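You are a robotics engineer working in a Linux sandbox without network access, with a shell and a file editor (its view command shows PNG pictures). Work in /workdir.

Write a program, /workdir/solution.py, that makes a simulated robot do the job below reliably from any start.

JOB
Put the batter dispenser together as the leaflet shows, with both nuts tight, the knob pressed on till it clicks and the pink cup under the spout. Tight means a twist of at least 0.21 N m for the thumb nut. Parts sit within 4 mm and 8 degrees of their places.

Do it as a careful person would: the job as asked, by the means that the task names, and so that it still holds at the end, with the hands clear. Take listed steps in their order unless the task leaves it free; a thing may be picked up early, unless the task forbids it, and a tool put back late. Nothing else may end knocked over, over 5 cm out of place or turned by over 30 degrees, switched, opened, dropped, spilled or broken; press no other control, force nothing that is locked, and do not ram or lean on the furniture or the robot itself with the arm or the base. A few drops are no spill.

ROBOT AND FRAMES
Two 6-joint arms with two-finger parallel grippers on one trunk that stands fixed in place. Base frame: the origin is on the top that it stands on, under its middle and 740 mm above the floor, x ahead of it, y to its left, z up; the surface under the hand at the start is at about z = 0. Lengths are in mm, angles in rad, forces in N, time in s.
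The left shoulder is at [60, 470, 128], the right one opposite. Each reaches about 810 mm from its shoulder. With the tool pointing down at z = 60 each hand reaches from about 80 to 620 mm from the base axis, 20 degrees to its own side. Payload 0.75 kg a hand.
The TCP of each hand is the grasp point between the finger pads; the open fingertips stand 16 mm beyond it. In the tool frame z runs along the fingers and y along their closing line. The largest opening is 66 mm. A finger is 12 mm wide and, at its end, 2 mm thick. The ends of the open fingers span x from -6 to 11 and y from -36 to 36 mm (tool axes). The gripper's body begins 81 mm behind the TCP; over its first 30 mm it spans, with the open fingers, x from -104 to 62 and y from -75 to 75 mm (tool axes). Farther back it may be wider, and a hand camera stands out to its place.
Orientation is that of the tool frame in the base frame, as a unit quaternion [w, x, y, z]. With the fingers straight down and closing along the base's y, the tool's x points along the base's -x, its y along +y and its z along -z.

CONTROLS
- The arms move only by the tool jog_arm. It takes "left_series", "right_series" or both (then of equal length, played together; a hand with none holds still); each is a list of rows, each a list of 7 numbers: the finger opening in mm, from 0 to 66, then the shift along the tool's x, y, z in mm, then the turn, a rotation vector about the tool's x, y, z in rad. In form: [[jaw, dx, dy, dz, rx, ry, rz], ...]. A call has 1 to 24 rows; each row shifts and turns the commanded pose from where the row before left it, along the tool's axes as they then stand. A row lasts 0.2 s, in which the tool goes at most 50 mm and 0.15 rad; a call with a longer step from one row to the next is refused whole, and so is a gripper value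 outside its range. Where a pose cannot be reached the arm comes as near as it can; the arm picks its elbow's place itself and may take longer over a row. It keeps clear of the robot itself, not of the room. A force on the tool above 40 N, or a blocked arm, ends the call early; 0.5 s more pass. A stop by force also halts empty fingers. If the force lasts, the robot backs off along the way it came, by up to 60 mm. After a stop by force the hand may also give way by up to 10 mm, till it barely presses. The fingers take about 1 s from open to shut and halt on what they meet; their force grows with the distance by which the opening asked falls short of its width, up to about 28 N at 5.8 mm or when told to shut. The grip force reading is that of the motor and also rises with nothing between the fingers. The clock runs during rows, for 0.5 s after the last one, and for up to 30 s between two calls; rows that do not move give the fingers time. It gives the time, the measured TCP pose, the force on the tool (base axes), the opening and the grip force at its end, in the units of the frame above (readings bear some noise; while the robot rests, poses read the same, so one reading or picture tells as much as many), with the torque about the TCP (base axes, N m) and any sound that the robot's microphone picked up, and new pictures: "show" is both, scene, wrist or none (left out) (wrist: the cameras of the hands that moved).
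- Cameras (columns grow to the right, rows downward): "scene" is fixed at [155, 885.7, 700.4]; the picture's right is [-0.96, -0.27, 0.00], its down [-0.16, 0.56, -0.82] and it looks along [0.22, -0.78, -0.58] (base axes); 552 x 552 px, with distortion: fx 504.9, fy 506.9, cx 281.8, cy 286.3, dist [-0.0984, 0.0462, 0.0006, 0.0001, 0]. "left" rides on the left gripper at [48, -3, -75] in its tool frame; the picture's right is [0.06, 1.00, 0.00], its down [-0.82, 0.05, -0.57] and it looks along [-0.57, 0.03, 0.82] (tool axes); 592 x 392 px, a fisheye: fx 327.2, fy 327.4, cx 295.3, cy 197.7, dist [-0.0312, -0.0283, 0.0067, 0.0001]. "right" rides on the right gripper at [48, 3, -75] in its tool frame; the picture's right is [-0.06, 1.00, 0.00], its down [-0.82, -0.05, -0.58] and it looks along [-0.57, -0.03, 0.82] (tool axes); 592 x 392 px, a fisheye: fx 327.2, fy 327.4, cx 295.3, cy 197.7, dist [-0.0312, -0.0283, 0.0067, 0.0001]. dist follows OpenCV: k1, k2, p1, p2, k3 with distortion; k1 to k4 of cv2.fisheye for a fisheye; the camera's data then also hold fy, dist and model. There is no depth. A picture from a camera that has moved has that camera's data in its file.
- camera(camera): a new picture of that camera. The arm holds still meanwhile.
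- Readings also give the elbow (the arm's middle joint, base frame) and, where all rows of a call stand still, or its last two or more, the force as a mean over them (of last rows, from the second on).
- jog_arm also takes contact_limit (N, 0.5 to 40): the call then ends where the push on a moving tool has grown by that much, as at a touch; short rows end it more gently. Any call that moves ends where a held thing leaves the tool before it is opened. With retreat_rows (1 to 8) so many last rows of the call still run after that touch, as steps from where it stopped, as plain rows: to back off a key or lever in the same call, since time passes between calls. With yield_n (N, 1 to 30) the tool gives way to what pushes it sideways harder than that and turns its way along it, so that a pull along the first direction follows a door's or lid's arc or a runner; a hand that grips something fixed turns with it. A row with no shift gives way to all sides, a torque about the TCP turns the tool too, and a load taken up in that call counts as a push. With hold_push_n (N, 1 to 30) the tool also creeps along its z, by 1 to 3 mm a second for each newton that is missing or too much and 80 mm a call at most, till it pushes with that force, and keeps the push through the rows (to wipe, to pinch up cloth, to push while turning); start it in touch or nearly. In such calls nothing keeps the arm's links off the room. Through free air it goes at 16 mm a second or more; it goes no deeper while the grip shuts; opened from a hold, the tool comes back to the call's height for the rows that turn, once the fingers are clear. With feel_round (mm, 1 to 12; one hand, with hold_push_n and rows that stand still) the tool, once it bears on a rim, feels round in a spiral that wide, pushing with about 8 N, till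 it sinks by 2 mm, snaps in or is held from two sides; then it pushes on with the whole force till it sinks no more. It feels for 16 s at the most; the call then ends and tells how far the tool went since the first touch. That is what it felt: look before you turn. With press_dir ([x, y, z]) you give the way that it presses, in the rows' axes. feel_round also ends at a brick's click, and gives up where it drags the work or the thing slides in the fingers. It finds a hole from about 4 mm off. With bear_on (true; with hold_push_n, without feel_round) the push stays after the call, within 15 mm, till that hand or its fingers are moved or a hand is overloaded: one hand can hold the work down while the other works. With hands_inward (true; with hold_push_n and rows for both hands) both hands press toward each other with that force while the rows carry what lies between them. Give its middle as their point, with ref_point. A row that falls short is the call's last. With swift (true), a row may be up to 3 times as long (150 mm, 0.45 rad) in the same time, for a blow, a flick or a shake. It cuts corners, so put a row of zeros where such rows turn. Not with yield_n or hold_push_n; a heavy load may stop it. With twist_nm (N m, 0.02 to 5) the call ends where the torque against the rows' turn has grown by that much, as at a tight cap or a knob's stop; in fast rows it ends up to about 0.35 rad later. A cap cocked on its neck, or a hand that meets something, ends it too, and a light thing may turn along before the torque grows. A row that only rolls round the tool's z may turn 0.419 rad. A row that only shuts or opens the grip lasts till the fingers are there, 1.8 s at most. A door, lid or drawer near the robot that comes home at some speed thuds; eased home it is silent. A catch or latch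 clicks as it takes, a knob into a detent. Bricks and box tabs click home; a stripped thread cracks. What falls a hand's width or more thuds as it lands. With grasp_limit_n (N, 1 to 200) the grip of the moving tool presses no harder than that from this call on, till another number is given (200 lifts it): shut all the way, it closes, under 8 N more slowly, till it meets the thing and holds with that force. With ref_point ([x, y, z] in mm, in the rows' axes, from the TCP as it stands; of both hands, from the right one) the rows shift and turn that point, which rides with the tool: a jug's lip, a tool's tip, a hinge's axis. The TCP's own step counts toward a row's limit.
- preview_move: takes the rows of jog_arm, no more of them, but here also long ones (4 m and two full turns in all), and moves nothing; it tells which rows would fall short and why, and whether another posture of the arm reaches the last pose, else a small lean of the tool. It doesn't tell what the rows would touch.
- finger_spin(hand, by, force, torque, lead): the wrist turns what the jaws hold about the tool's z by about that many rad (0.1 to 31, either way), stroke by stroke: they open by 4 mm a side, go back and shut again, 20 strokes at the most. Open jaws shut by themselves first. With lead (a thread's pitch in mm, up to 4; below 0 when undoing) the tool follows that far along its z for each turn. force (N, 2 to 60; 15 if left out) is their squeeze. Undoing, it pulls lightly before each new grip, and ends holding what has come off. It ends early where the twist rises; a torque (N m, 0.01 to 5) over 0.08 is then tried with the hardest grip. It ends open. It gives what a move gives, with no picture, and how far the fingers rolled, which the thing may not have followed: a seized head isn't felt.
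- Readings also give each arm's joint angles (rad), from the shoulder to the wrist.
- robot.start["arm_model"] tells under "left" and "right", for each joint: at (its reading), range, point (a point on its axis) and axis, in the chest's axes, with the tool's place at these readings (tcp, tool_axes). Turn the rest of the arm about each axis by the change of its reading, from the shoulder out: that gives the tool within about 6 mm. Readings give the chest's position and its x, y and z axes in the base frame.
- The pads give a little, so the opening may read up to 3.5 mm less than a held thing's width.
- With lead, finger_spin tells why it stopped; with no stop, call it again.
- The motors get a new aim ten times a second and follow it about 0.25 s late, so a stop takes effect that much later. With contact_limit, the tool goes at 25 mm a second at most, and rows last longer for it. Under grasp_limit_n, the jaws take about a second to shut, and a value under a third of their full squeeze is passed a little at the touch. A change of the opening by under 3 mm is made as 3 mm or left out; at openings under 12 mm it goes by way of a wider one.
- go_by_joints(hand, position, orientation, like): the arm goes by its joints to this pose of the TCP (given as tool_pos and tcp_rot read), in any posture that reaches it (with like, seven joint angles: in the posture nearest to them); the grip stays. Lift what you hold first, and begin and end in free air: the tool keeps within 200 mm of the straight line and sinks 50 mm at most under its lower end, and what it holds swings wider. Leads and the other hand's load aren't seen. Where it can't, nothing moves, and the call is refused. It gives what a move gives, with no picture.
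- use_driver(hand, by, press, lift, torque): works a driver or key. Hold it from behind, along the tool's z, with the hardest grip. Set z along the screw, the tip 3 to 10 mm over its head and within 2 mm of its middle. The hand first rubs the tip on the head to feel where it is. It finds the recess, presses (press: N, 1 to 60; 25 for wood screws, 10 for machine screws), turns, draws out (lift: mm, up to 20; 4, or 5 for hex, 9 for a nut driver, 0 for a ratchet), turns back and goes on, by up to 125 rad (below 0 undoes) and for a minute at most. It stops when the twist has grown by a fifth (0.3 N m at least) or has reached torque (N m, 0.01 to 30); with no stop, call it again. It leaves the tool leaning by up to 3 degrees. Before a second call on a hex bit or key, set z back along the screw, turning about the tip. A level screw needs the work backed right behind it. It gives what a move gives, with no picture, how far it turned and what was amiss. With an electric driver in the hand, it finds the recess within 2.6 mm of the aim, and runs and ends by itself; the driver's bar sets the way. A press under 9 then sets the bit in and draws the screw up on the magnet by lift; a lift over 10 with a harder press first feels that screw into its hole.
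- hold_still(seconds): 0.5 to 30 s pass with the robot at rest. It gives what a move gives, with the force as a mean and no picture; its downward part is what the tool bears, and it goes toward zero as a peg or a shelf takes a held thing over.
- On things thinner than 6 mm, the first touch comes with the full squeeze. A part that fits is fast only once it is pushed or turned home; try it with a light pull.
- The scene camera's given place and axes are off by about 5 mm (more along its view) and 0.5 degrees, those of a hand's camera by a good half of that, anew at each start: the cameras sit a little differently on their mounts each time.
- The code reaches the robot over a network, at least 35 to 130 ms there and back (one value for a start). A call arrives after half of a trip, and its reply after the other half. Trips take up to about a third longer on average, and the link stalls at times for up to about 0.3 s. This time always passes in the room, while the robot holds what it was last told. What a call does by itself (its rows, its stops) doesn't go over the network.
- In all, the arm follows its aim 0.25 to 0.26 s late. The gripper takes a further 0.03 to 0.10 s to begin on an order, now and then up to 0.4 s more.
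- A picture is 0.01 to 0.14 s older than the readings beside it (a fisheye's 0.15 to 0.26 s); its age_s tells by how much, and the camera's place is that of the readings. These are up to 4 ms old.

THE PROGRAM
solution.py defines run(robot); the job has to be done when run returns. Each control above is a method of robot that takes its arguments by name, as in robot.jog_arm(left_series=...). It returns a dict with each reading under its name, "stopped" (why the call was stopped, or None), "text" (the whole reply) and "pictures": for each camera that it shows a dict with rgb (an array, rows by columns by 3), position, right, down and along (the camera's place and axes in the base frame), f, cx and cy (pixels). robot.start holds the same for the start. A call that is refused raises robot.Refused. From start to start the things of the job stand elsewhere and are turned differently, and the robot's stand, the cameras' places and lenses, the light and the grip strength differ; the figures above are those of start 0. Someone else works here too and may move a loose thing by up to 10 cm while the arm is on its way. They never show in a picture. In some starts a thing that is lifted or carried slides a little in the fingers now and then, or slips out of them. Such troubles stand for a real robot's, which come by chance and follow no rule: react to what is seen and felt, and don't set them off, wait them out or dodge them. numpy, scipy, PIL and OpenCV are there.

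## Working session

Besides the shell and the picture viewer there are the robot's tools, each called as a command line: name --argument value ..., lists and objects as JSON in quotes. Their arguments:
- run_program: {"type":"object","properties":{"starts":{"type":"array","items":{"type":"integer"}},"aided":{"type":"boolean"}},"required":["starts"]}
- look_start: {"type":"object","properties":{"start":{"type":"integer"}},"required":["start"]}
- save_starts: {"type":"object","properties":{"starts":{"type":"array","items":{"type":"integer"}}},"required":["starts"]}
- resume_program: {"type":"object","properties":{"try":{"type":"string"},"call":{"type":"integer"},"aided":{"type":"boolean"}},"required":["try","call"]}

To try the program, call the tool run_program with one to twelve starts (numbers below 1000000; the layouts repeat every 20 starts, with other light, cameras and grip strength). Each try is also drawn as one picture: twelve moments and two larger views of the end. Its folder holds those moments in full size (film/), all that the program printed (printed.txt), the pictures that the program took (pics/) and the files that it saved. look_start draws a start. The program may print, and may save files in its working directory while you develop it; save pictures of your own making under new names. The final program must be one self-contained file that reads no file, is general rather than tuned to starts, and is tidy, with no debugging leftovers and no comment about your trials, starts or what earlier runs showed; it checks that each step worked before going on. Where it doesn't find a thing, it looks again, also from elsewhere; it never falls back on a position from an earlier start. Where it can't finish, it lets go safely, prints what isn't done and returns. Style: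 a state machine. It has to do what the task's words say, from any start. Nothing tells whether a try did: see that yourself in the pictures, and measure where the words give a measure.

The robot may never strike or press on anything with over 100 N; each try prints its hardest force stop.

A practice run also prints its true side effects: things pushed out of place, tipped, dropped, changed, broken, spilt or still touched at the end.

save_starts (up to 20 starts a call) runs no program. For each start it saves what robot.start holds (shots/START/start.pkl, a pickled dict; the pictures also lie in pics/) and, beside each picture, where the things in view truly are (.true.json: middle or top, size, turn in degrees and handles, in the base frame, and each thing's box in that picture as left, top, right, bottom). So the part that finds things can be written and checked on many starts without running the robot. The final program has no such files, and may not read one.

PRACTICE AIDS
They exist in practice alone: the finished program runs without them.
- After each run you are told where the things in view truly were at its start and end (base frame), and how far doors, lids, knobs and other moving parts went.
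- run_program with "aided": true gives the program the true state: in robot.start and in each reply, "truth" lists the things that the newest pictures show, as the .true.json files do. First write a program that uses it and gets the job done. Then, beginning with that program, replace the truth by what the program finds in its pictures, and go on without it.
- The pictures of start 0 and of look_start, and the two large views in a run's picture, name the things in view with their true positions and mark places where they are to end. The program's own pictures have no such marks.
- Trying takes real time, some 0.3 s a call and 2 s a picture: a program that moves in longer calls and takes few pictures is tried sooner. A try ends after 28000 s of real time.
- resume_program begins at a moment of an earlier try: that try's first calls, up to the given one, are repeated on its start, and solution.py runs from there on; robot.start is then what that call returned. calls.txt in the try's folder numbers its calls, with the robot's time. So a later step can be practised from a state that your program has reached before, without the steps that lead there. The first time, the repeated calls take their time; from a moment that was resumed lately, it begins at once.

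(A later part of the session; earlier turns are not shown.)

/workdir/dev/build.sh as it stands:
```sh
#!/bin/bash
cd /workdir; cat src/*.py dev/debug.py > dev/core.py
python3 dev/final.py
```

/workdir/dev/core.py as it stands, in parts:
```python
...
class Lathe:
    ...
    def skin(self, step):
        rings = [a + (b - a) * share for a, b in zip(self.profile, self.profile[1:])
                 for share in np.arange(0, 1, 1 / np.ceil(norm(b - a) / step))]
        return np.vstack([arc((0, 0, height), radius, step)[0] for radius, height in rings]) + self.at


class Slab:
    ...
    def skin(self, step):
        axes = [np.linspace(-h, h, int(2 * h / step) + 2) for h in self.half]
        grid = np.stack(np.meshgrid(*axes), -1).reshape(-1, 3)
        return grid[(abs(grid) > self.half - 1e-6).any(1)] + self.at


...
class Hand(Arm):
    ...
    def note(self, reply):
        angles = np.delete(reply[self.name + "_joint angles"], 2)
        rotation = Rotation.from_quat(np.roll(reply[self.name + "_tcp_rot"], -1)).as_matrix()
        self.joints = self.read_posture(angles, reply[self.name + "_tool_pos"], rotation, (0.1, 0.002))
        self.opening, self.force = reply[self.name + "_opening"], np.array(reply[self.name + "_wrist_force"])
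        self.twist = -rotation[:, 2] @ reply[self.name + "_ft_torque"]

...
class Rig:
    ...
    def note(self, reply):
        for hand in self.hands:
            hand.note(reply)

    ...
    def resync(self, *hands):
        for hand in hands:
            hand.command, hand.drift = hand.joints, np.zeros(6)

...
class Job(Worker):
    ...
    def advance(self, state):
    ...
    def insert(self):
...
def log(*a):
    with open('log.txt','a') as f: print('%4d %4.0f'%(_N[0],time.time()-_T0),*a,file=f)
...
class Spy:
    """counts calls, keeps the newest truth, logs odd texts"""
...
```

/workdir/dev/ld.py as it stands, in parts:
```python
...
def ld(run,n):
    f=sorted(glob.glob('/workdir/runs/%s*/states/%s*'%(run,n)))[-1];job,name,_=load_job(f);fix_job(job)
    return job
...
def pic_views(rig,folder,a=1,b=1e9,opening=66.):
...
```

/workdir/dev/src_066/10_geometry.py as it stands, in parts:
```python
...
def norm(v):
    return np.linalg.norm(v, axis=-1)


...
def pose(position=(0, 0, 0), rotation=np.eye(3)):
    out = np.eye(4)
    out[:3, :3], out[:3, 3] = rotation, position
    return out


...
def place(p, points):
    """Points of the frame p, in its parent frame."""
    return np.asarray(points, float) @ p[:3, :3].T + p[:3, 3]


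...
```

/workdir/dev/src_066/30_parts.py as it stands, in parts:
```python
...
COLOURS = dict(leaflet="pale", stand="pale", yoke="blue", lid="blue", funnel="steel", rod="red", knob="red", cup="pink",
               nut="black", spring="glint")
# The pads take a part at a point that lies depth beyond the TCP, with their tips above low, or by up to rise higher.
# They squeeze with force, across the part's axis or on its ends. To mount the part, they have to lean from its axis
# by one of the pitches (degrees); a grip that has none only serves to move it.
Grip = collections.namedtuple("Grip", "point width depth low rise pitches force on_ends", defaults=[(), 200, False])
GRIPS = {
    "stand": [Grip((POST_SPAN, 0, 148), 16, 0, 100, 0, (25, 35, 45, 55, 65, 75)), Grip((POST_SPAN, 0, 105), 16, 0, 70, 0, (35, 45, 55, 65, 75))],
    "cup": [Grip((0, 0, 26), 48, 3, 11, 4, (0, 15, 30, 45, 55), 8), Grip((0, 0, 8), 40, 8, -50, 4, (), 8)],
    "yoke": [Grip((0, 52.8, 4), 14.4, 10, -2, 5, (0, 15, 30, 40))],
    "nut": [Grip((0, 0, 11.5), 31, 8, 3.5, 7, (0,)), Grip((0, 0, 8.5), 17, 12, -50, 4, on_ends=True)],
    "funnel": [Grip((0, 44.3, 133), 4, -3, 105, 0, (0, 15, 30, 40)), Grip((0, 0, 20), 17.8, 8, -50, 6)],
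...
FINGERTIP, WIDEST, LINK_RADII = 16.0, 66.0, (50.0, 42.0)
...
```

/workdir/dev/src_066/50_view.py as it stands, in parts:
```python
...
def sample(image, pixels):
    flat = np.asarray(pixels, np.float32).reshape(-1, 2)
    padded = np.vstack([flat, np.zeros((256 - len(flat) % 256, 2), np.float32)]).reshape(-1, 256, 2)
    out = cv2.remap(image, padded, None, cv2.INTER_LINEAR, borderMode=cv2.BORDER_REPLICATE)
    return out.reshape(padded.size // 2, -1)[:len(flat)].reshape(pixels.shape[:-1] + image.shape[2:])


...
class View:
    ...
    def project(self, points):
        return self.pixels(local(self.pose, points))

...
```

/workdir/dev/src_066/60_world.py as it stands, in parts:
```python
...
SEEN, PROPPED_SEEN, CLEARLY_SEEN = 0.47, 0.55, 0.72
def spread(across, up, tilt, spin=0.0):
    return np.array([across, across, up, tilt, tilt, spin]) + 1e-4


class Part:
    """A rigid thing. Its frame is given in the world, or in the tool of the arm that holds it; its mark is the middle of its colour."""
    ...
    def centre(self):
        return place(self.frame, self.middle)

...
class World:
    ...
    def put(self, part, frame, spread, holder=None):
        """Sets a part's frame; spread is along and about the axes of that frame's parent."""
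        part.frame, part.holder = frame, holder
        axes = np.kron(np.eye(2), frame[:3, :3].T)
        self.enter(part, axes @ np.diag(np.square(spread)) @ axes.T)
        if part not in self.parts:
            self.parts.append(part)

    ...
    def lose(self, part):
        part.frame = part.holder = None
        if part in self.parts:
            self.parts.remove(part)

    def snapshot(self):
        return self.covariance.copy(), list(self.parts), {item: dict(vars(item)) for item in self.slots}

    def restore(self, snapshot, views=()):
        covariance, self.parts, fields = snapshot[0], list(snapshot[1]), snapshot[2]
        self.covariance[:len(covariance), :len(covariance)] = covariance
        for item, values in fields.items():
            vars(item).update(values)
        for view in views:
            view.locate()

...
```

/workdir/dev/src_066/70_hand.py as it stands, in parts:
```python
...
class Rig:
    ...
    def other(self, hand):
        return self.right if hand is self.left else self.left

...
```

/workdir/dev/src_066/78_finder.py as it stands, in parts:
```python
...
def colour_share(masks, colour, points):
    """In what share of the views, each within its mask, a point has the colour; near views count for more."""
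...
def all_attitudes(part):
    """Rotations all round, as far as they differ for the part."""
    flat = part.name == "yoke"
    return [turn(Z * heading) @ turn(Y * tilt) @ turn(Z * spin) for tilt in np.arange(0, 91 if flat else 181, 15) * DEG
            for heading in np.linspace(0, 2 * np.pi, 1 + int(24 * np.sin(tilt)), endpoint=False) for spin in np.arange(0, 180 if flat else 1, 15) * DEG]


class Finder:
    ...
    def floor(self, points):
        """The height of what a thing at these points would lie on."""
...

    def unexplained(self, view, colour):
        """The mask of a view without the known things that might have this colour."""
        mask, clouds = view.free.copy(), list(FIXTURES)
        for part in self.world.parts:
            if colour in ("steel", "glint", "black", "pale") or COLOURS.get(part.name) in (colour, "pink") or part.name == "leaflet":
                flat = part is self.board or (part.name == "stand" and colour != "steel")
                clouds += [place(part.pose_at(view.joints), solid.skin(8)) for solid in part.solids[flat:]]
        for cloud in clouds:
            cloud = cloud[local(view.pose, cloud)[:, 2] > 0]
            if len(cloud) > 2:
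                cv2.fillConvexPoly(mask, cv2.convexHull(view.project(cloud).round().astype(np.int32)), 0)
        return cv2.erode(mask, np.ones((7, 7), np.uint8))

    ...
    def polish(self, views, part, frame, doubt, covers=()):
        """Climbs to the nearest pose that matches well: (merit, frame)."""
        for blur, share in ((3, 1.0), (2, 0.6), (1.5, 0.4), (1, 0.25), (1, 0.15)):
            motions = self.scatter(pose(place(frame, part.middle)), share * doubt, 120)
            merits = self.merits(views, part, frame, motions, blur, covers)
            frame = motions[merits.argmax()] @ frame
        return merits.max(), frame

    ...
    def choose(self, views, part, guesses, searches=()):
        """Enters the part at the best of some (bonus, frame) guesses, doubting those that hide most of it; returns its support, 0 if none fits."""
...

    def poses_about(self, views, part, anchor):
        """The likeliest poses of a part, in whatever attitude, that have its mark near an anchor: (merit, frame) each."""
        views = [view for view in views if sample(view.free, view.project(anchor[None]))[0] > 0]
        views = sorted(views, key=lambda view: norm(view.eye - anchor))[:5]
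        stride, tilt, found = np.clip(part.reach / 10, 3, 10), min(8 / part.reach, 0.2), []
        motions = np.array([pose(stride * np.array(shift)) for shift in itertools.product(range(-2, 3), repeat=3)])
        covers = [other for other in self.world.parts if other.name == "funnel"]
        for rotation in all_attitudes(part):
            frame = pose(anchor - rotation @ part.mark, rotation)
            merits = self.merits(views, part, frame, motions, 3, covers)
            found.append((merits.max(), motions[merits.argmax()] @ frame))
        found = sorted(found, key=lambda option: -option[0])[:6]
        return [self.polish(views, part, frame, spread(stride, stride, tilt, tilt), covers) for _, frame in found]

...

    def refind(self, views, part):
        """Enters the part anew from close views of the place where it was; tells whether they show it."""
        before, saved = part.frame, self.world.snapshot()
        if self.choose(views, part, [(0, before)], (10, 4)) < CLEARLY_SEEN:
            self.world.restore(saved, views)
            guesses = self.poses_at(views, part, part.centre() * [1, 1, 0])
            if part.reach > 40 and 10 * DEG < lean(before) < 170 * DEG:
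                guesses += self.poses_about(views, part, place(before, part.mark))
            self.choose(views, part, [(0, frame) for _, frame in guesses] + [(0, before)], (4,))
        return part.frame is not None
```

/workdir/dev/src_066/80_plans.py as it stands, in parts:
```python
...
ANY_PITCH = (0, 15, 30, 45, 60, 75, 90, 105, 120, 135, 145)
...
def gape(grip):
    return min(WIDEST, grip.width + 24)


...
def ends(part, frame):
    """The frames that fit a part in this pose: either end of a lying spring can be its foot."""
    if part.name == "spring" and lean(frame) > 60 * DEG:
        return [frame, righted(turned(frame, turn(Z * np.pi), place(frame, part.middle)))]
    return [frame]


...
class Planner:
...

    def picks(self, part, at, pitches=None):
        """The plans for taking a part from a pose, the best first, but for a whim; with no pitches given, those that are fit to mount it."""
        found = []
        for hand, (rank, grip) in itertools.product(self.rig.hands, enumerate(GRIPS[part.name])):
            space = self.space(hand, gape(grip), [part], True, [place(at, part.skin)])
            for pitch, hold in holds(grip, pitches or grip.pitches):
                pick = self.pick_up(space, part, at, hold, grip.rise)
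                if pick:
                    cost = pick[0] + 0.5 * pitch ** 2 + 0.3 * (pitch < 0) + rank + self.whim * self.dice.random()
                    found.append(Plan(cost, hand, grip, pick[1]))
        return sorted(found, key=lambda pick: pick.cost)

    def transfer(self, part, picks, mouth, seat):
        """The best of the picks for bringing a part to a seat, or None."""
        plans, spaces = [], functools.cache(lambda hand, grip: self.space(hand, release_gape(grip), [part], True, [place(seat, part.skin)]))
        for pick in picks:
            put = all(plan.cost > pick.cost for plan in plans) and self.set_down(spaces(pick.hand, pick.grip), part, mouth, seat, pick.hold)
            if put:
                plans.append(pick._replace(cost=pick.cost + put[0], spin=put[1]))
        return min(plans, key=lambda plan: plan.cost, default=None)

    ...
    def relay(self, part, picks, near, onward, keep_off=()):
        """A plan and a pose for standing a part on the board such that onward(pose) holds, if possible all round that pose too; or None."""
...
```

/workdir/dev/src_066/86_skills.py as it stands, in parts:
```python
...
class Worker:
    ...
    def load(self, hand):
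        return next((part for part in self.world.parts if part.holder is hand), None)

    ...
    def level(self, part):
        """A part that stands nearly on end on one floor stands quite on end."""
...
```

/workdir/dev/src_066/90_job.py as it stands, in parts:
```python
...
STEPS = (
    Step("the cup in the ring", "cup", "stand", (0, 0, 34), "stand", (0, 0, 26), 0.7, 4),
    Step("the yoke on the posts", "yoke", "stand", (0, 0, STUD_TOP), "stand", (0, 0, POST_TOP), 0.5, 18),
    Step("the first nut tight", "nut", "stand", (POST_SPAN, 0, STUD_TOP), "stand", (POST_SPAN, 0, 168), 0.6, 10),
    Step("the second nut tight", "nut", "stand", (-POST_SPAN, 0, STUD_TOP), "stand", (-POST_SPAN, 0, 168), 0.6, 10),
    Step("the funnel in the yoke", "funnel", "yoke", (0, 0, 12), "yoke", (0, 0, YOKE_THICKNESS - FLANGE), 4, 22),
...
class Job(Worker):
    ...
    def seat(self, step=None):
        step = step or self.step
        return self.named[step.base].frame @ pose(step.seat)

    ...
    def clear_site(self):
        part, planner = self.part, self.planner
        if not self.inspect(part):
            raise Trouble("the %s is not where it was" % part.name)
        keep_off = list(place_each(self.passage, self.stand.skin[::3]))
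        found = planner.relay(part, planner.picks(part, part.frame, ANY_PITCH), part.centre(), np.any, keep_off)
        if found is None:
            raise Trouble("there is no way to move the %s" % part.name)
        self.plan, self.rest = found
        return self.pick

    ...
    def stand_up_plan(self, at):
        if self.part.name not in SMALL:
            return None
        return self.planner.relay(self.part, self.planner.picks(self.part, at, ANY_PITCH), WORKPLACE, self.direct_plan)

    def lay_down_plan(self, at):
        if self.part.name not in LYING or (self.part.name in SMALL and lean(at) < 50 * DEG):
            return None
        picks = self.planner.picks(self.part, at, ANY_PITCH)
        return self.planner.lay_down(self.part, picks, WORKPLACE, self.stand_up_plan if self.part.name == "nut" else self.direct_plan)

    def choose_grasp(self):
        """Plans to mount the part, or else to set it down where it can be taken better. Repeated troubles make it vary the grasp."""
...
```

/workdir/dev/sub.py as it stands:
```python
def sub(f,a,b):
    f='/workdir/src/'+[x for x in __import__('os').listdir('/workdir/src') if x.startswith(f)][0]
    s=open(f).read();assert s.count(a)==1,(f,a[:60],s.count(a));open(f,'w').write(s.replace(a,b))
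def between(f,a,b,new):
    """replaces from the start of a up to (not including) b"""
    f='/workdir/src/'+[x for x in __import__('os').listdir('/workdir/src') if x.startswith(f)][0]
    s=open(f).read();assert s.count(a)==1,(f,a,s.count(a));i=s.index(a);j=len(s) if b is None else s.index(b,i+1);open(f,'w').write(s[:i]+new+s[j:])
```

```bash
cd /workdir; cat > /tmp/e1.py <<'EOF'
exec(open('/workdir/dev/sub.py').read())
sub('30','''# They squeeze with force, across the part's axis or on its ends. To mount the part, they have to lean from its axis
# by one of the pitches (degrees); a grip that has none only serves to move it.
Grip = collections.namedtuple("Grip", "point width depth low rise pitches force on_ends", defaults=[(), 200, False])''',
'''# They come in wider than the part by slack, and squeeze with force, across its axis or on its ends. To mount the part,
# they have to lean from its axis by one of the pitches (degrees); a grip that has none only serves to move it.
Grip = collections.namedtuple("Grip", "point width depth low rise pitches force on_ends slack", defaults=[(), 200, False, 24])''')
sub('80','return min(WIDEST, grip.width + 24)','return min(WIDEST, grip.width + grip.slack)')
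sub('80','''    def picks(self, part, at, pitches=None):
        """The plans for taking a part from a pose, the best first, but for a whim; with no pitches given, those that are fit to mount it."""
        found = []
        for hand, (rank, grip) in itertools.product(self.rig.hands, enumerate(GRIPS[part.name])):
''','''    def picks(self, part, at, pitches=None, **changes):
        """The plans for taking a part from a pose, the best first, but for a whim; with no pitches given, those that are fit to mount it."""
        found, grips = [], [grip._replace(**changes) for grip in GRIPS[part.name]]
        for hand, (rank, grip) in itertools.product(self.rig.hands, enumerate(grips)):
''')
sub('80','''    def transfer(self, part, picks, mouth, seat):''','''    def any_picks(self, part, at):
        """The plans for just moving a part; in a tight place, with the fingers less wide."""
        return self.picks(part, at, ANY_PITCH) or self.picks(part, at, ANY_PITCH, slack=12)

    def transfer(self, part, picks, mouth, seat):''')
sub('90','planner.picks(part, part.frame, ANY_PITCH)','planner.any_picks(part, part.frame)')
sub('90','self.planner.relay(self.part, self.planner.picks(self.part, at, ANY_PITCH),','self.planner.relay(self.part, self.planner.any_picks(self.part, at),')
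sub('90','picks = self.planner.picks(self.part, at, ANY_PITCH)','picks = self.planner.any_picks(self.part, at)')

sub('78','''    def unexplained(self, view, colour):
        """The mask of a view without the known things that might have this colour."""''','''    def unexplained(self, view, colour, leaflet=True):
        """The mask of a view without the known things that might have this colour; the leaflet has all colours."""''')
sub('78','''            if colour in ("steel", "glint", "black", "pale") or COLOURS.get(part.name) in (colour, "pink") or part.name == "leaflet":
''','''            alike = colour in ("steel", "glint", "black", "pale") or COLOURS.get(part.name) in (colour, "pink")
            if leaflet if part.name == "leaflet" else alike:
''')
between('78','    def poses_about(','    def refind(','''    def poses_about(self, views, part, anchor, sure=False):
        """The likeliest poses of a part, in whatever attitude, that have its mark near an anchor, or at a sure one: (merit, frame) each."""
        views = [view for view in views if sample(view.free, view.project(anchor[None]))[0] > 0]
        views = sorted(views, key=lambda view: norm(view.eye - anchor))[:5]
        stride, tilt, found = np.clip(part.reach / 10, 3, 10), min(8 / part.reach, 0.2), []
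        strides, blur, count = (1, 1.5, 12) if sure else (2, 3, 6)
        motions = np.array([pose(stride * np.array(shift)) for shift in itertools.product(range(-strides, strides + 1), repeat=3)])
        covers = [other for other in self.world.parts if other.name == "funnel"]
        for rotation in all_attitudes(part):
            frame = pose(anchor - rotation @ part.mark, rotation)
            merits = self.merits(views, part, frame, motions, blur, covers)
            found.append((merits.max(), motions[merits.argmax()] @ frame))
        found = sorted(found, key=lambda option: -option[0])[:count]
        return [self.polish(views, part, frame, spread(stride, stride, tilt, tilt), covers) for _, frame in found]

    def densest(self, masks, part, near, reach, heights):
        """The place, at one of evenly spaced heights and within reach of a point, that has most of the part's colour round it; and how much."""
        step, size = heights[1] - heights[0], 12 if part.name == "rod" else part.reach
        steps = np.arange(-reach, reach + 1, step)
        grid = np.stack(np.meshgrid(near[0] + steps, near[1] + steps, heights, indexing="ij"), -1)
        share = gaussian_filter(colour_share(masks, COLOURS[part.name], grid), size / 3 / step)
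        return grid.reshape(-1, 3)[share.argmax()], share.max()

    def find_propped(self, views, part, seat):
        """Enters a part that has fallen onto or against the dispenser, at its colour or near its seat; tells whether it is there."""
        masks = {view: self.unexplained(view, COLOURS[part.name]) for view in views}
        anchors = self.densest(masks, part, seat[:3, 3], 200, np.arange(16, 280, 8.0))[0], place(seat, part.mark) + 20 * Z
        guesses = [(0, frame) for anchor in anchors for _, frame in self.poses_about(views, part, anchor)]
        if self.choose(views, part, guesses, (8, 4)) < PROPPED_SEEN:
            self.world.lose(part)
        return part.frame is not None

    def find_wedged(self, views, part, near):
        """Enters a small part that leans on something near a point of the table, if close views show it there."""
        masks = {view: self.unexplained(view, COLOURS[part.name], False) for view in views}
        anchor, share = self.densest(masks, part, near, 30, self.floor(near) + np.arange(-9, 46, 3.0))
        found = sorted(self.poses_about(views, part, anchor, True), key=lambda option: -option[0]) if share > 0.45 and anchor[2] > 5 else []
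        if self.choose(views, part, [(0, frame) for _, frame in found[:4]], (4,)) < PROPPED_SEEN:
            self.world.lose(part)

''')
sub('78','''            self.choose(views, part, [(0, frame) for _, frame in guesses] + [(0, before)], (4,))
''','''            if not self.choose(views, part, [(0, frame) for _, frame in guesses] + [(0, before)], (4,)) and part.reach < 40:
                self.find_wedged(views, part, place(before, part.middle))
''')
EOF
python3 /tmp/e1.py && bash dev/build.sh; cat > /tmp/k6.py <<'EOF'
exec(open('/workdir/dev/ld.py').read())
import time
R='/workdir/runs/066_start2050'
class Rb:
    def hold_still(self,**k): pass
for a,b in ((1094,1096),(1139,1141),(1043,1045)):
    j,V=pickle.load(open('/tmp/k1.pkl','rb'))
    k=j.named['knob'];j.rig.robot=Rb()
    C=pic_views(j.rig,R,a,b)
    t=time.time()
    print(j.finder.refind(C,k), None if k.frame is None else (k.centre(),k.frame[:3,2]),time.time()-t)
    if k.frame is None: continue
    j.step=STEPS[-1];j.part=k;j.stand_ready=True;j.level(k)
    try:
        print(j.choose_grasp(),j.plan.grip,time.time()-t)
    except Trouble as e: print(e,time.time()-t)
print([(p.name,round(p.reach)) for p in j.stock])
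EOF
OMP_NUM_THREADS=1 timeout 400 python3 /tmp/k6.py 2>&1 | sed 's/np.float64//g;s/array//g' | tail -60
```

```text
unused []
undefined set()
2649 lines; longest 152
      knob bonus 0.00 support 0.38 281 [545.7 216.7  17.1] tilt 34
      knob bonus 0.00 support 0.35 281 [545.  217.1  17.7] tilt 50
      knob bonus 0.00 support 0.40 287 [544.8 217.2  17.7] tilt 48
      knob bonus 0.00 support 0.36 281 [545.  217.3  17.7] tilt 51
      knob bonus 0.00 support 0.34 277 [545.3 216.7  18.1] tilt 55
      knob bonus 0.00 support 0.32 285 [546.2 215.   15.8] tilt 34
      knob bonus 0.00 support 0.66 330 [542.7 214.9  19.2] tilt 64
      knob bonus 0.00 support 0.66 332 [542.8 214.8  19.2] tilt 64
      knob bonus 0.00 support 0.38 283 [543.9 217.   17.4] tilt 43
      knob bonus 0.00 support 0.34 288 [543.2 217.1  17.8] tilt 43
True (([542.7, 214.9,  19.2]), ([0.2, 0.9, 0.4])) 2.6500589847564697
plan left 3.14 pitch 90 [412.9  12.   26.6]
<bound method Job.pick of <core.Job object at 0x7fec7d5d74d0>> Grip(point=(0, 0, 12.5), width=25, depth=12, low=-50, rise=4, pitches=(), force=200, on_ends=True, slack=12) 9.90990686416626
      knob bonus 0.00 support 0.46 287 [544.8 216.2  17.8] tilt 31
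      knob bonus 0.00 support 0.40 278 [544.7 216.5  19.3] tilt 57
      knob bonus 0.00 support 0.42 277 [545.3 216.3  19.1] tilt 57
      knob bonus 0.00 support 0.40 277 [545.2 216.2  19.2] tilt 57
      knob bonus 0.00 support 0.37 273 [545.3 216.2  20.3] tilt 64
      knob bonus 0.00 support 0.35 279 [545.9 214.8  16. ] tilt 32
      knob bonus 0.00 support 0.72 326 [542.5 214.9  19.5] tilt 64
      knob bonus 0.00 support 0.70 328 [542.4 214.9  19.5] tilt 64
      knob bonus 0.00 support 0.45 281 [543.7 216.6  18.4] tilt 43
      knob bonus 0.00 support 0.42 280 [544.5 216.7  18.3] tilt 48
True (([542.5, 214.9,  19.5]), ([0.2, 0.9, 0.4])) 2.7237913608551025
plan left 3.13 pitch 90 [412.8  12.   26.6]
<bound method Job.pick of <core.Job object at 0x7fec6954aad0>> Grip(point=(0, 0, 12.5), width=25, depth=12, low=-50, rise=4, pitches=(), force=200, on_ends=True, slack=12) 9.989812850952148
      knob bonus 0.00 support 0.41 288 [545.6 216.4  17.6] tilt 30
      knob bonus 0.00 support 0.42 279 [545.8 217.1  17.8] tilt 49
      knob bonus 0.00 support 0.39 277 [546.1 216.7  18. ] tilt 50
      knob bonus 0.00 support 0.35 275 [545.8 216.8  19.8] tilt 63
      knob bonus 0.00 support 0.34 260 [551.6 221.9  18.3] tilt 74
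      knob bonus 0.00 support 0.37 277 [545.8 215.1  16.7] tilt 34
      knob bonus 0.00 support 0.69 325 [543.6 215.1  19.3] tilt 64
      knob bonus 0.00 support 0.70 325 [543.5 215.1  19.4] tilt 64
      knob bonus 0.00 support 0.42 276 [544.4 217.2  18.2] tilt 48
      knob bonus 0.00 support 0.43 276 [544.4 217.4  18.2] tilt 49
True (([543.5, 215.1,  19.4]), ([0.2, 0.9, 0.4])) 2.7634401321411133
plan left 2.69 pitch 90 [442.3  -4.8  26.6]
<bound method Job.pick of <core.Job object at 0x7fec6954a990>> Grip(point=(0, 0, 12.5), width=25, depth=12, low=-50, rise=4, pitches=(), force=200, on_ends=True, slack=12) 7.295436859130859
[('stand', 157), ('leaflet', 270), ('lid', 48), ('yoke', 111), ('funnel', 81), ('cup', 29), ('knob', 18), ('rod', 93), ('nut', 18), ('nut', 18), ('spring', 15)]
```

```bash
cd /workdir; cat > /tmp/k7.py <<'EOF'
exec(open('/workdir/dev/ld.py').read())
core.log=lambda *a:None
import time
R='/workdir/runs/066_start2050'
j,V=pickle.load(open('/tmp/k1.pkl','rb'))
rng=np.random.default_rng(1)
j.world.lose(j.named['knob'])
for a,b in ((1094,1096),(1043,1045),(1036,1040)):
    C=pic_views(j.rig,R,a,b)
    if a==1036: C=V
    for name in ('nut','spring','cup','knob'):
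        out=[]
        for i in range(7):
            p=Part(name)
            at=np.array([500,210,20.])+np.r_[rng.uniform(-50,60),rng.uniform(-70,70),0] if a!=1036 else np.array([380,-150,20.])+np.r_[rng.uniform(-120,120),rng.uniform(-160,160),0]
            s=j.world.snapshot();j.world.put(p,pose(at),spread(1,1,.1));j.world.lose(p)
            j.finder.find_wedged(C,p,at)
            out.append(None if p.frame is None else p.centre().round())
            j.world.lose(p);j.world.restore(s,C)
        print(a,name,out)
EOF
OMP_NUM_THREADS=1 timeout 500 python3 /tmp/k7.py 2>&1 | sed 's/np.float64//g;s/array//g' | tail -60
```

```text
1094 nut [None, None, None, None, None, None, None]
1094 spring [None, None, None, None, None, None, None]
1094 cup [None, None, None, None, None, None, None]
1094 knob [None, ([543., 215.,  19.]), None, None, None, None, None]
1043 nut [([582., 252.,  42.]), None, None, None, None, None, None]
1043 spring [None, None, None, ([534., 293.,  52.]), None, None, None]
1043 cup [None, None, None, None, None, None, None]
1043 knob [None, ([544., 215.,  19.]), ([544., 215.,  19.]), ([544., 215.,  19.]), None, None, None]
1036 nut [None, None, None, None, None, None, None]
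1036 spring [None, None, None, None, None, None, None]
1036 cup [None, None, None, None, None, None, None]
1036 knob [None, None, None, None, None, None, None]
```

```bash
cd /workdir; sed -n '/^class Hand/,$p' src/70_hand.py | head -230; grep -n "def dev_run" -A45 dev/debug.py
```

```text
class Hand(Arm):
    """An arm with soft joints, whose command has to lead it by their sag and dead band."""

    def __init__(self, name, side):
        super().__init__(side)
        self.name, self.jaw, self.last_gape, self.drift = name, WIDEST, WIDEST, np.zeros(6)
        self.hues, self.trail = np.zeros((201, 201)), []
        self.joints = self.command = self.opening = self.force = self.twist = None
        self.home = self.postures(pose((290, 380 * side, 330), facing(-0.37 * side, 0.2)))[0]

    def note(self, reply):
        angles = np.delete(reply[self.name + "_joint angles"], 2)
        rotation = Rotation.from_quat(np.roll(reply[self.name + "_tcp_rot"], -1)).as_matrix()
        self.joints = self.read_posture(angles, reply[self.name + "_tool_pos"], rotation, (0.1, 0.002))
        self.opening, self.force = reply[self.name + "_opening"], np.array(reply[self.name + "_wrist_force"])
        self.twist = -rotation[:, 2] @ reply[self.name + "_ft_torque"]

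    def now(self):
        return self.tool(self.joints)

    def shoulder(self):
        return self.base[:3, 3]

    def friction(self, joints):
        """Sag and half the dead band of each joint."""
        weight = place(self.tool(joints, False), -120 * Z)
        load = self.jacobian(joints, False).T @ np.r_[Z, np.cross(weight, Z)] / 1000
        return SAG * load, PLAY + PLAY_UNDER_LOAD * abs(load)

    def slack(self):
        """Where each command lies in its joint's dead band."""
        return self.command - self.joints - self.friction(self.joints)[0] - self.drift

    def strain(self, point):
        """How far the command of a point of the tool lies beyond what the dead bands explain."""
        slack, play = self.slack(), self.friction(self.joints)[1]
        motion = self.jacobian(self.joints) @ (slack - np.clip(slack, -play, play))
        return motion[:3] + np.cross(motion[3:], place(self.now(), point))

    def spare_lift(self):
        """How much higher the hand may be told to go before its shoulder lags too far."""
        return (SHOULDER_LAG + self.command[1] - self.joints[1]) * norm((self.now()[:3, 3] - self.shoulder())[:2])

    def commands(self, path):
        """Two commands for each posture: one takes up the dead band, the next one moves."""
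        out, command, here = [], self.command, self.joints
        for goal in path:
            sense = np.sign(goal - here) * (abs(goal - here) > 2e-4)
            (sag, play), (next_sag, next_play) = self.friction(here), self.friction(goal)
            ready = command + sense * np.maximum(0.8 * play - sense * (command - here - sag - self.drift), 0)
            command = ready + goal - here + next_sag - sag + sense * (next_play - play)
            out, here = out + [ready, command], goal
        return out

    def learn(self, step, before, free):
        """A joint that has just moved has its command at the edge of its dead band, or beyond it if something held the hand back."""
        sense, free = np.sign(step), free or (self.joints - before) @ (step * LEVERS ** 2) > 0.75 * norm(step * LEVERS) ** 2
        beyond = sense * self.slack() - self.friction(self.joints)[1]
        self.drift += np.clip(sense * (self.joints - before) / 0.009, 0, 0.85) * sense * (beyond if free else beyond.clip(max=0))

    def recall_command(self):
        """A large drift after a free move is no friction: the robot's command is not where it was taken to be."""
        if norm(self.drift * LEVERS) > 25:
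            self.command, self.drift = self.command - self.drift, np.zeros(6)

    def rows(self, commands):
        frames = self.tool(commands, False)
        steps = np.linalg.inv(frames[:-1]) @ frames[1:]
        return np.c_[np.full(len(steps), self.jaw), steps[:, :3, 3], turn_of(steps[:, :3, :3])]

    def path_through(self, tools):
        """Postures through some tool poses, which may lie a trifle beyond the stretched arm."""
        path = [self.joints]
        for tool in tools:
            stretch = place(tool, -TOOL * Z) - self.shoulder()
            path.append(self.posture_near(shifted(tool, -np.clip(norm(stretch) - STRETCHED, 0, 10) * unit(stretch)), path[-1]))
            if path[-1] is None or abs(path[-1] - path[-2]).max() > 1.2:
                raise Trouble("a pose is out of reach")
        return path[1:]

    def correction(self, tool, point, tilt, ease=0.3):
        """The posture that puts a point of the tool in its place. The wrist rests while the tilt is fine, the elbow
        while the point misses by less than ease without it, and no joint turns back through its dead band for a trifle."""
        if norm(turn_of(tool[:3, :3] @ self.now()[:3, :3].T)) > tilt:
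            return self.path_through([tool])[0]
        at, slope = place(self.now(), point), self.jacobian(self.joints)[:, :3]
        slope, miss = slope[:3] - skew(at) @ slope[3:], place(tool, point) - at
        step = np.r_[np.linalg.lstsq(slope[:, :2], miss, rcond=None)[0], 0]
        if norm(miss - slope @ step) > ease:
            step = np.linalg.solve(slope, miss)
        trifling = (norm(slope.T * LEVEL_FIRST) * abs(step) < 0.3) & (step * self.slack()[:3] < 0)
        return self.joints + np.r_[step * ~trifling, 0, 0, 0]


class Rig:
    """Moves the hands and takes the pictures."""

    def __init__(self, robot, world):
        self.robot, self.world, self.clicks = robot, world, 0
        self.hands = self.left, self.right = Hand("left", 1), Hand("right", -1)
        self.note(robot.start)
        for hand in self.hands:
            hand.command = hand.joints
            world.enter(hand, hand.SPREAD)

    def other(self, hand):
        return self.right if hand is self.left else self.left

    def note(self, reply):
        for hand in self.hands:
            hand.note(reply)

    def jog(self, series, **options):
        try:
            reply = self.robot.jog_arm(**{hand.name + "_series": np.asarray(rows).tolist() for hand, rows in series.items()}, **options)
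        except self.robot.Refused as refusal:
            raise Trouble("a move was refused: %s" % refusal) from None
        self.note(reply)
        self.clicks += any(line.startswith("heard") and ("snap" in line or "click" in line) for line in reply["text"].splitlines())
        return reply

    def postures(self):
        return {hand: hand.joints for hand in self.hands}

    def openings(self):
        return {hand: hand.opening for hand in self.hands}

    def picture(self, hand):
        picture = self.robot.camera(camera=hand.name)["pictures"][hand.name]
        tool = camera_pose(picture) @ inverse(hand.nominal_mount)
        hand.joints = hand.read_posture(hand.joints, tool[:3, 3], tool[:3, :3], (0.05, 0.0001))
        self.world.loosen(hand, hand.UNREST)
        return View(picture, hand, self.postures(), self.openings())

    def play(self, tracks, stride=35.0, rest=1, **options):
        """Runs the hands' commands through their tracks of joint commands, in step with each other."""
        dense = {hand: [hand.command] for hand in tracks}
        for goals in zip(*tracks.values()):
            lines = {hand: np.linspace(dense[hand][-1], goal, 9) for hand, goal in zip(tracks, goals)}
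            rows = np.vstack([hand.rows(commands) for hand, commands in lines.items()])
            count = int(8.5 * max(norm(rows[:, 1:4]).max() / stride, norm(rows[:, 4:]).max() / 0.12)) + 1
            for hand, commands in lines.items():
                dense[hand].extend(np.linspace(commands[0], commands[-1], count + 1)[1:])
        dense = {hand: np.array(commands + commands[-1:] * rest) for hand, commands in dense.items()}
        for first in range(0, max(map(len, dense.values())) - 1, 24):
            parts = {hand: commands[first:first + 25] for hand, commands in dense.items()}
            reply = self.jog({hand: hand.rows(part) for hand, part in parts.items()}, **options)
            for hand, part in parts.items():
                hand.command = hand.posture_near(hand.tool(part[-1], False), hand.joints, False, -1)
            if reply["stopped"] or any(travel(hand.command, hand.joints) > 120 for hand in tracks):
                self.resync(*tracks)
                raise Trouble("a move was stopped: %s" % reply["stopped"])

    def resync(self, *hands):
        for hand in hands:
            hand.command, hand.drift = hand.joints, np.zeros(6)

    def move(self, paths, stride=35.0, free=True):
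        """Takes the hands along their paths of postures, which have the same length."""
        before = {hand: ([hand.joints] + list(path))[-2] for hand, path in paths.items()}
        self.play({hand: hand.commands(path) for hand, path in paths.items()}, stride, 1 if stride > 14 else 2)
        for hand, path in paths.items():
            hand.learn(path[-1] - before[hand], before[hand], free)

    def settle(self, hand, tool, point=0 * Z, tolerance=0.8, tilt=0.02, tries=8):
        """Creeps up on a near pose, unless something holds the hand back; returns the distance that is left."""
        for left in range(tries, -1, -1):
            miss = norm((place(tool, point) - place(hand.now(), point)) * LEVEL_FIRST)
            leaning = norm(turn_of(tool[:3, :3] @ hand.now()[:3, :3].T)) > tilt
            log("     STRAIN", hand.strain(point), left, tries) if norm(hand.strain(point)) > 4.5 else None
            held_back = (left < tries and hand.force[2] > 12) or (left < tries - 1 and norm(hand.strain(point)) > 7)
            if not left or held_back or (miss < tolerance and not leaning):
                return miss
            self.move({hand: [hand.correction(tool, point, tilt if left > tries // 2 else 3 * tilt)]}, 12)

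    def glide(self, hand, tool, stride=15.0):
        """Goes straight to a near pose."""
        start = hand.now()
        count = int(norm(tool[:3, 3] - start[:3, 3]) / 40) + 1
        self.move({hand: hand.path_through(blend(start, tool, (i + 1) / count) for i in range(count))}, stride)

    def relax(self, *hands):
        """Sets each command to the middle of its dead band, so that the hands give way evenly."""
        self.play({hand: [hand.command - hand.slack()] for hand in hands}, 12)

    def roll(self, hand, angle):
        """Turns the last joint alone, clockwise as the hand sees it."""
        count = int(abs(angle) / 0.35) + 1
        reply = self.jog({hand: [[hand.jaw, 0, 0, 0, 0, 0, angle / count]] * count + [[hand.jaw, 0, 0, 0, 0, 0, 0]] * 2})
        hand.command = hand.command - np.eye(6)[5] * hand.side * angle
        if reply["stopped"]:
            self.resync(hand)
            raise Trouble("a turn was stopped: %s" % reply["stopped"])

    def push(self, hand, force, rows, **options):
        """Presses straight down with a force while so many rows pass."""
        down = -hand.now()[2, :3]
        self.jog({hand: [[hand.jaw, 0, 0, 0, 0, 0, 0]] * rows}, hold_push_n=force, press_dir=down.tolist(), **options)
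        self.resync(hand)

    def set_jaws(self, hands, opening, force=200):
        for hand in hands:
            hand.jaw, hand.last_gape = opening, hand.jaw or hand.last_gape
        self.play({hand: [hand.command] for hand in hands}, rest=6 if force < 20 else 4, grasp_limit_n=force)


55:def dev_run(robot,stop_at=None,patch=None):
56-    """runs the state machine, saving the job before each state; /workdir/dev/resume.txt names a saved one"""
57-    spy=Spy(robot);f='/workdir/dev/resume.txt'
58-    if robot.start['time_s']>1:
59-        job,name,_N[0]=load_job(open(f).read().strip());job.rig.robot=spy;state=getattr(job,name)
60-        for p in job.stock+[job.board]:
61-            q=Part(p.name);p.grip,p.solids,p.skin=q.grip,q.solids,q.skin;p.held_solids=getattr(p,"held_solids",q.solids)
62-        fix_job(job)
63-    else: job=Job(spy);state=job.survey
64-    os.makedirs('states',exist_ok=True)
65-    while state:
66-        job.rig.robot=None;pickle.dump((job,state.__name__,_N[0]),open('states/%04d_%s.pkl'%(_N[0],state.__name__),'wb'));job.rig.robot=spy
67-        log('STATE',state.__name__,job.step and job.step.label)
68-        if stop_at and stop_at(job,state.__name__): break
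69-        state=job.advance(state) if hasattr(job,'advance') else state()
70-    return job
71-_move=Rig.move
72-TRACE=[False]
73-def _mv(s,paths,stride=35.0,free=True):
74-    b={h:(h.joints,h.command,h.slack()) for h in paths}
75-    _move(s,paths,stride,free)
76-    for h,p in paths.items():
77-        if TRACE[0] and travel(p[-1],b[h][0])<25:
78-            log('       want',(p[-1]-b[h][0])*1e3,'cmd',(h.command-b[h][1])*1e3,'got',(h.joints-b[h][0])*1e3,'slack',b[h][2]*1e3,'play',h.friction(h.joints)[1][:3]*1e3)
79-Rig.move=_mv
80-def dev_load(robot): return dev_run(robot,lambda j,s:True)
81-
82-class _U(pickle.Unpickler):
83-    def find_class(s,m,n):
84-        if n=='Step': return _OldStep
85-        return super().find_class(m,n)
86-class _OldStep(tuple):
87-    def __new__(c,*a): return tuple.__new__(c,a)
88-def load_job(f): return _U(open(f,'rb')).load()
89-def fix_job(job):
90-    new=lambda s:[t for t in STEPS if t.name==s[1] and np.sign(t.seat[0])==np.sign(s[5][0])][0]
91-    job.mounted={new(s):p for s,p in job.mounted.items()}
92-    if job.step: job.step=new(job.step)
93-    job.planner.dice=np.random.default_rng(0);job.planner.whim=0.;job.planner.effort=0
94-    if not hasattr(job,'taken_from'): job.taken_from=None if job.origin is None else job.origin@job.plan.hold
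95-    job.rig.clicks=getattr(job.rig,'clicks',0)
96-    for p in job.stock+[job.board]: p.held_solids=getattr(p,'held_solids',p.solids);p.mark=Part(p.name).mark
97-    for h in job.rig.hands: h.last_gape=getattr(h,'last_gape',47.);h.hues=getattr(h,'hues',np.zeros((201,201)));h.trail=getattr(h,'trail',[])
98-    for k,v in dict(first_end=np.zeros(3),tightness=dict.fromkeys(STEPS[2:4],0.),at_guide=False,origin=None,counts=collections.Counter(),stand_ready=True,clicks_before=0,idle_twists={h:[0.05] for h in job.rig.hands}).items():
99-        if not hasattr(job,k): setattr(job,k,v)
100-_play=Rig.play
```

```bash
cd /workdir; cat > /tmp/e2.py <<'EOF'
exec(open('/workdir/dev/sub.py').read())
sub('78','''        found = sorted(self.poses_about(views, part, anchor, True), key=lambda option: -option[0]) if share > 0.45 and anchor[2] > 5 else []
        if self.choose(views, part, [(0, frame) for _, frame in found[:4]], (4,)) < PROPPED_SEEN:
''','''        found = sorted(self.poses_about(views, part, anchor, True), key=lambda option: -option[0]) if share > 0.45 and anchor[2] > 5 else []
        grounded = [frame for _, frame in found for skin in [place(frame, part.skin)] if (skin[:, 2] - self.floor(skin)).min() < 6]
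        if self.choose(views, part, [(0, frame) for frame in grounded[:4]], (4,)) < PROPPED_SEEN:
''')
EOF
python3 /tmp/e2.py && bash dev/build.sh
(OMP_NUM_THREADS=1 timeout 500 python3 /tmp/k7.py 2>&1 | sed 's/np.float64//g;s/array//g' | tail -60) &
OMP_NUM_THREADS=1 timeout 400 python3 /tmp/k6.py 2>&1 | sed 's/np.float64//g;s/array//g' | grep -v bonus; wait
cat > /tmp/k8.py <<'EOF'
exec(open('/workdir/dev/ld.py').read())
j,V=pickle.load(open('/tmp/k1.pkl','rb'))
j.world.lose(j.named['knob']);j.stand_ready=True;j.step=STEPS[-1];j.part=j.named['knob'];j.tightness=dict(zip(STEPS[2:4],(.38,.4)))
j.rig.robot=None
pickle.dump(j,open('/workdir/dev/j2050.pkl','wb'))
print(list(j.mounted), j.counts)
EOF
python3 /tmp/k8.py | cut -c1-200
cat > dev/stub_2050.py <<'EOF'
import sys,pickle;sys.path.insert(0,'/workdir/dev')
import core
from core import *
def run(robot):
    job=pickle.load(open('/workdir/dev/j2050.pkl','rb'));spy=Spy(robot);job.rig.robot=spy
    job.rig.note(robot.start);job.rig.resync(*job.rig.hands)
    for h in job.rig.hands: h.jaw=66.
    state=job.survey
    while state:
        log('STATE',state.__name__,job.step and job.step.label)
        state=job.advance(state)
EOF
cp dev/stub_2050.py solution.py
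```

```text
unused []
undefined set()
2650 lines; longest 152
True (([542.7, 214.9,  19.2]), ([0.2, 0.9, 0.4])) 3.0496225357055664
plan left 3.14 pitch 90 [412.9  12.   26.6]
<bound method Job.pick of <core.Job object at 0x7f5f493db4d0>> Grip(point=(0, 0, 12.5), width=25, depth=12, low=-50, rise=4, pitches=(), force=200, on_ends=True, slack=12) 10.662561893463135
True (([542.5, 214.9,  19.5]), ([0.2, 0.9, 0.4])) 2.83168625831604
plan left 3.13 pitch 90 [412.8  12.   26.6]
<bound method Job.pick of <core.Job object at 0x7f5f35356ad0>> Grip(point=(0, 0, 12.5), width=25, depth=12, low=-50, rise=4, pitches=(), force=200, on_ends=True, slack=12) 10.56166124343872
True (([543.5, 215.1,  19.4]), ([0.2, 0.9, 0.4])) 2.7903096675872803
plan left 2.69 pitch 90 [442.3  -4.8  26.6]
<bound method Job.pick of <core.Job object at 0x7f5f35356990>> Grip(point=(0, 0, 12.5), width=25, depth=12, low=-50, rise=4, pitches=(), force=200, on_ends=True, slack=12) 7.225512742996216
[('stand', 157), ('leaflet', 270), ('lid', 48), ('yoke', 111), ('funnel', 81), ('cup', 29), ('knob', 18), ('rod', 93), ('nut', 18), ('nut', 18), ('spring', 15)]
1094 nut [None, None, None, None, None, None, None]
1094 spring [None, None, None, None, None, None, None]
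1094 cup [None, None, None, None, None, None, None]
1094 knob [None, ([543., 215.,  19.]), None, None, None, None, None]
1043 nut [None, None, None, None, None, None, None]
1043 spring [None, None, None, None, None, None, None]
1043 cup [None, None, None, None, None, None, None]
1043 knob [None, ([544., 215.,  19.]), ([544., 215.,  19.]), ([544., 215.,  19.]), None, None, None]
1036 nut [None, None, None, None, None, None, None]
1036 spring [None, None, None, None, None, None, None]
1036 cup [None, None, None, None, None, None, None]
1036 knob [None, None, None, None, None, None, None]
[Step(label='the cup in the ring', name='cup', guide='stand', mouth=(0, 0, 34), base='stand', seat=(0, 0, 26), play=0.7, caught=4), Step(label='the yoke on the posts', name='yoke', guide='stand', mout
```

resume_program --try "066_start2050" --call 1050

```text
start 2050: the program ran to its end; ended at 2110 s after 137 calls; force stops 0; side effects: none; picture: runs/067_start2050/film.png
truly, at the start (base frame, mm): dispenser stand middle [241.0, 48.0, 103.0], turned -96.0 degrees; small pink cup middle [406.0, -175.0, 27.0], turned 171.0 degrees; funnel yoke middle [351.0, 313.0, 28.0], turned 0.0 degrees; batter funnel middle [589.0, 4.0, 36.0], turned -98.0 degrees; valve rod middle [466.0, -157.0, 105.0], turned -90.0 degrees; valve spring middle [346.0, 50.0, 26.0], turned -52.0 degrees; funnel lid middle [473.0, -318.0, 27.0], turned -75.0 degrees; thumb nut middle [197.0, 216.0, 14.0], turned 69.0 degrees; thumb nut middle [404.0, 126.0, 21.0], turned 124.0 degrees; valve knob middle [459.0, 196.0, 25.0], turned -115.0 degrees; dispenser board middle [366.0, 28.0, 20.0], turned -90.0 degrees; dispenser leaflet middle [642.0, 323.0, 133.0], turned -90.0 degrees
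truly, at the end (base frame, mm): dispenser stand middle [275.0, 23.0, 103.0], turned -90.0 degrees; small pink cup middle [276.0, 24.0, 53.0], turned 156.0 degrees; funnel yoke middle [276.0, 23.0, 176.0], turned -90.0 degrees; batter funnel middle [276.0, 24.0, 151.0], turned -89.0 degrees; valve rod middle [276.0, 24.0, 177.0], turned -69.0 degrees; funnel lid middle [275.0, 24.0, 226.0], turned -32.0 degrees; thumb nut middle [275.0, -72.0, 188.0], turned 123.0 degrees; thumb nut middle [275.0, 118.0, 188.0], turned 93.0 degrees; valve knob middle [276.0, 24.0, 273.0], turned -61.0 degrees; steamer cloth middle [472.0, -535.0, 27.0], its own corners [[395.0, -482.0, 3.0], [361.0, -587.0, 2.0], [506.0, -607.0, 0.0], [500.0, -397.0, 47.0]], 25% lying open; dispenser leaflet middle [642.0, 323.0, 133.0], turned -90.0 degrees
Twist measured on the nuts: 0.38 and 0.40 N m.
The dispenser is put together.
```

```bash
cd /workdir; cp final.py solution.py; ls runs/067_start2050; grep -h "STATE\|TROUBLE\|plan\|grip opening\|press" runs/067_start2050/log.txt | cut -c1-150 | head -50
```

```text
calls.txt
dbg
film
film.png
log.txt
pics
printed.txt
solution.py
trace.pkl
views
   0  982 STATE survey the knob pressed on
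  43 1038 STATE next_step the knob pressed on
  47 1047 STATE assess the knob pressed on
  47 1047 STATE choose_grasp the knob pressed on
  47 1053 plan left 3.10 pitch 90 [412.6  11.8  26.7]
  47 1053 STATE pick the knob pressed on
  60 1069    grip opening 24.2
  62 1071 STATE put_by the knob pressed on
  73 1086 STATE next_step the knob pressed on
  78 1092 STATE assess the knob pressed on
  78 1092 STATE choose_grasp the knob pressed on
  78 1093 plan right 1.51 pitch 55 None
  78 1093 STATE pick the knob pressed on
  95 1104    grip opening 28.2
  97 1106 STATE approach the knob pressed on
 113 1122 STATE insert the knob pressed on
 121 1134 STATE press the knob pressed on
 122 1143    press 18 0 [2.  1.8 0. ]
 123 1151    press 24 1 [2.5 0.7 0.1]
 123 1151 STATE release the knob pressed on
 125 1156 STATE check the knob pressed on
 127 1158 STATE step_done the knob pressed on
 127 1158 STATE next_step the knob pressed on
 127 1158 STATE review None
 135 1169 STATE finish None
 137 1173 STATE report None
```

View /workdir/runs/067_start2050/film.png

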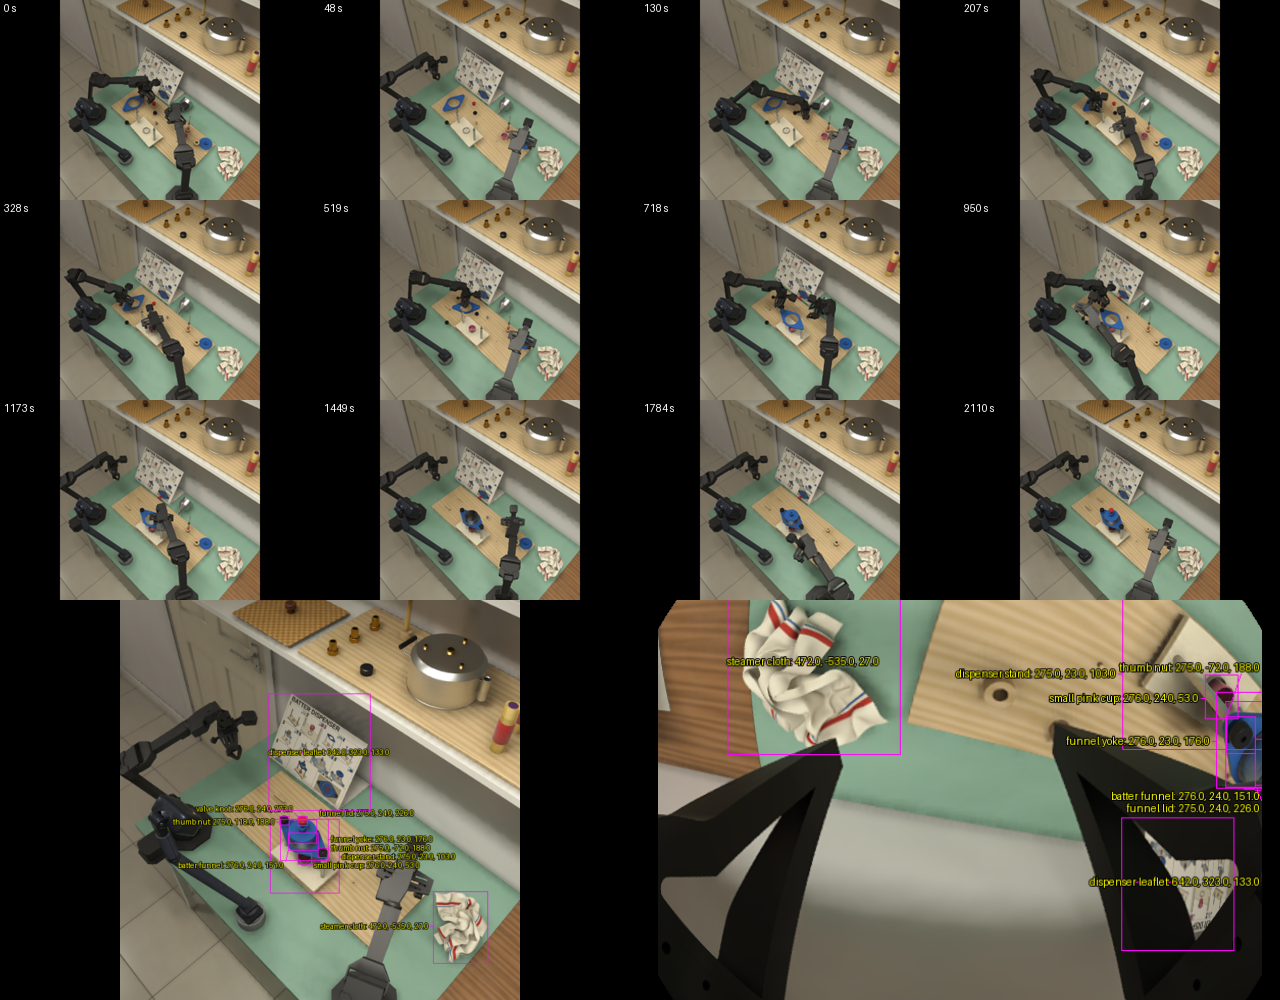

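```bash
cd /workdir; cat > /tmp/k9.py <<'EOF'
exec(open('/workdir/dev/ld.py').read())
core.log=lambda *a:None
j,V=pickle.load(open('/tmp/k1.pkl','rb'))
for st in (STEPS[7],STEPS[2]):
    p=j.mounted[st];c=p.centre();s=j.world.snapshot();j.world.lose(p)
    print(p.name,j.finder.find_propped(V,p,j.seat(st)),c,None if p.frame is None else p.centre());j.world.restore(s,V)
EOF
OMP_NUM_THREADS=1 timeout 200 python3 /tmp/k9.py & OMP_NUM_THREADS=1 timeout 100 python3 dev/dry.py 7 13 2>&1 | tail -4 | cut -c1-200; wait; cmp final.py solution.py && echo same; python3 -c "import ast;ast.parse(open('solution.py').read())"
```

```text
lid True [283.   26.1 226.8] [283.1  26.2 226.6]
nut False [281.1 120.5 188.4] None
7 13 59s ok relays ['second', 'knob'] carry
same
```

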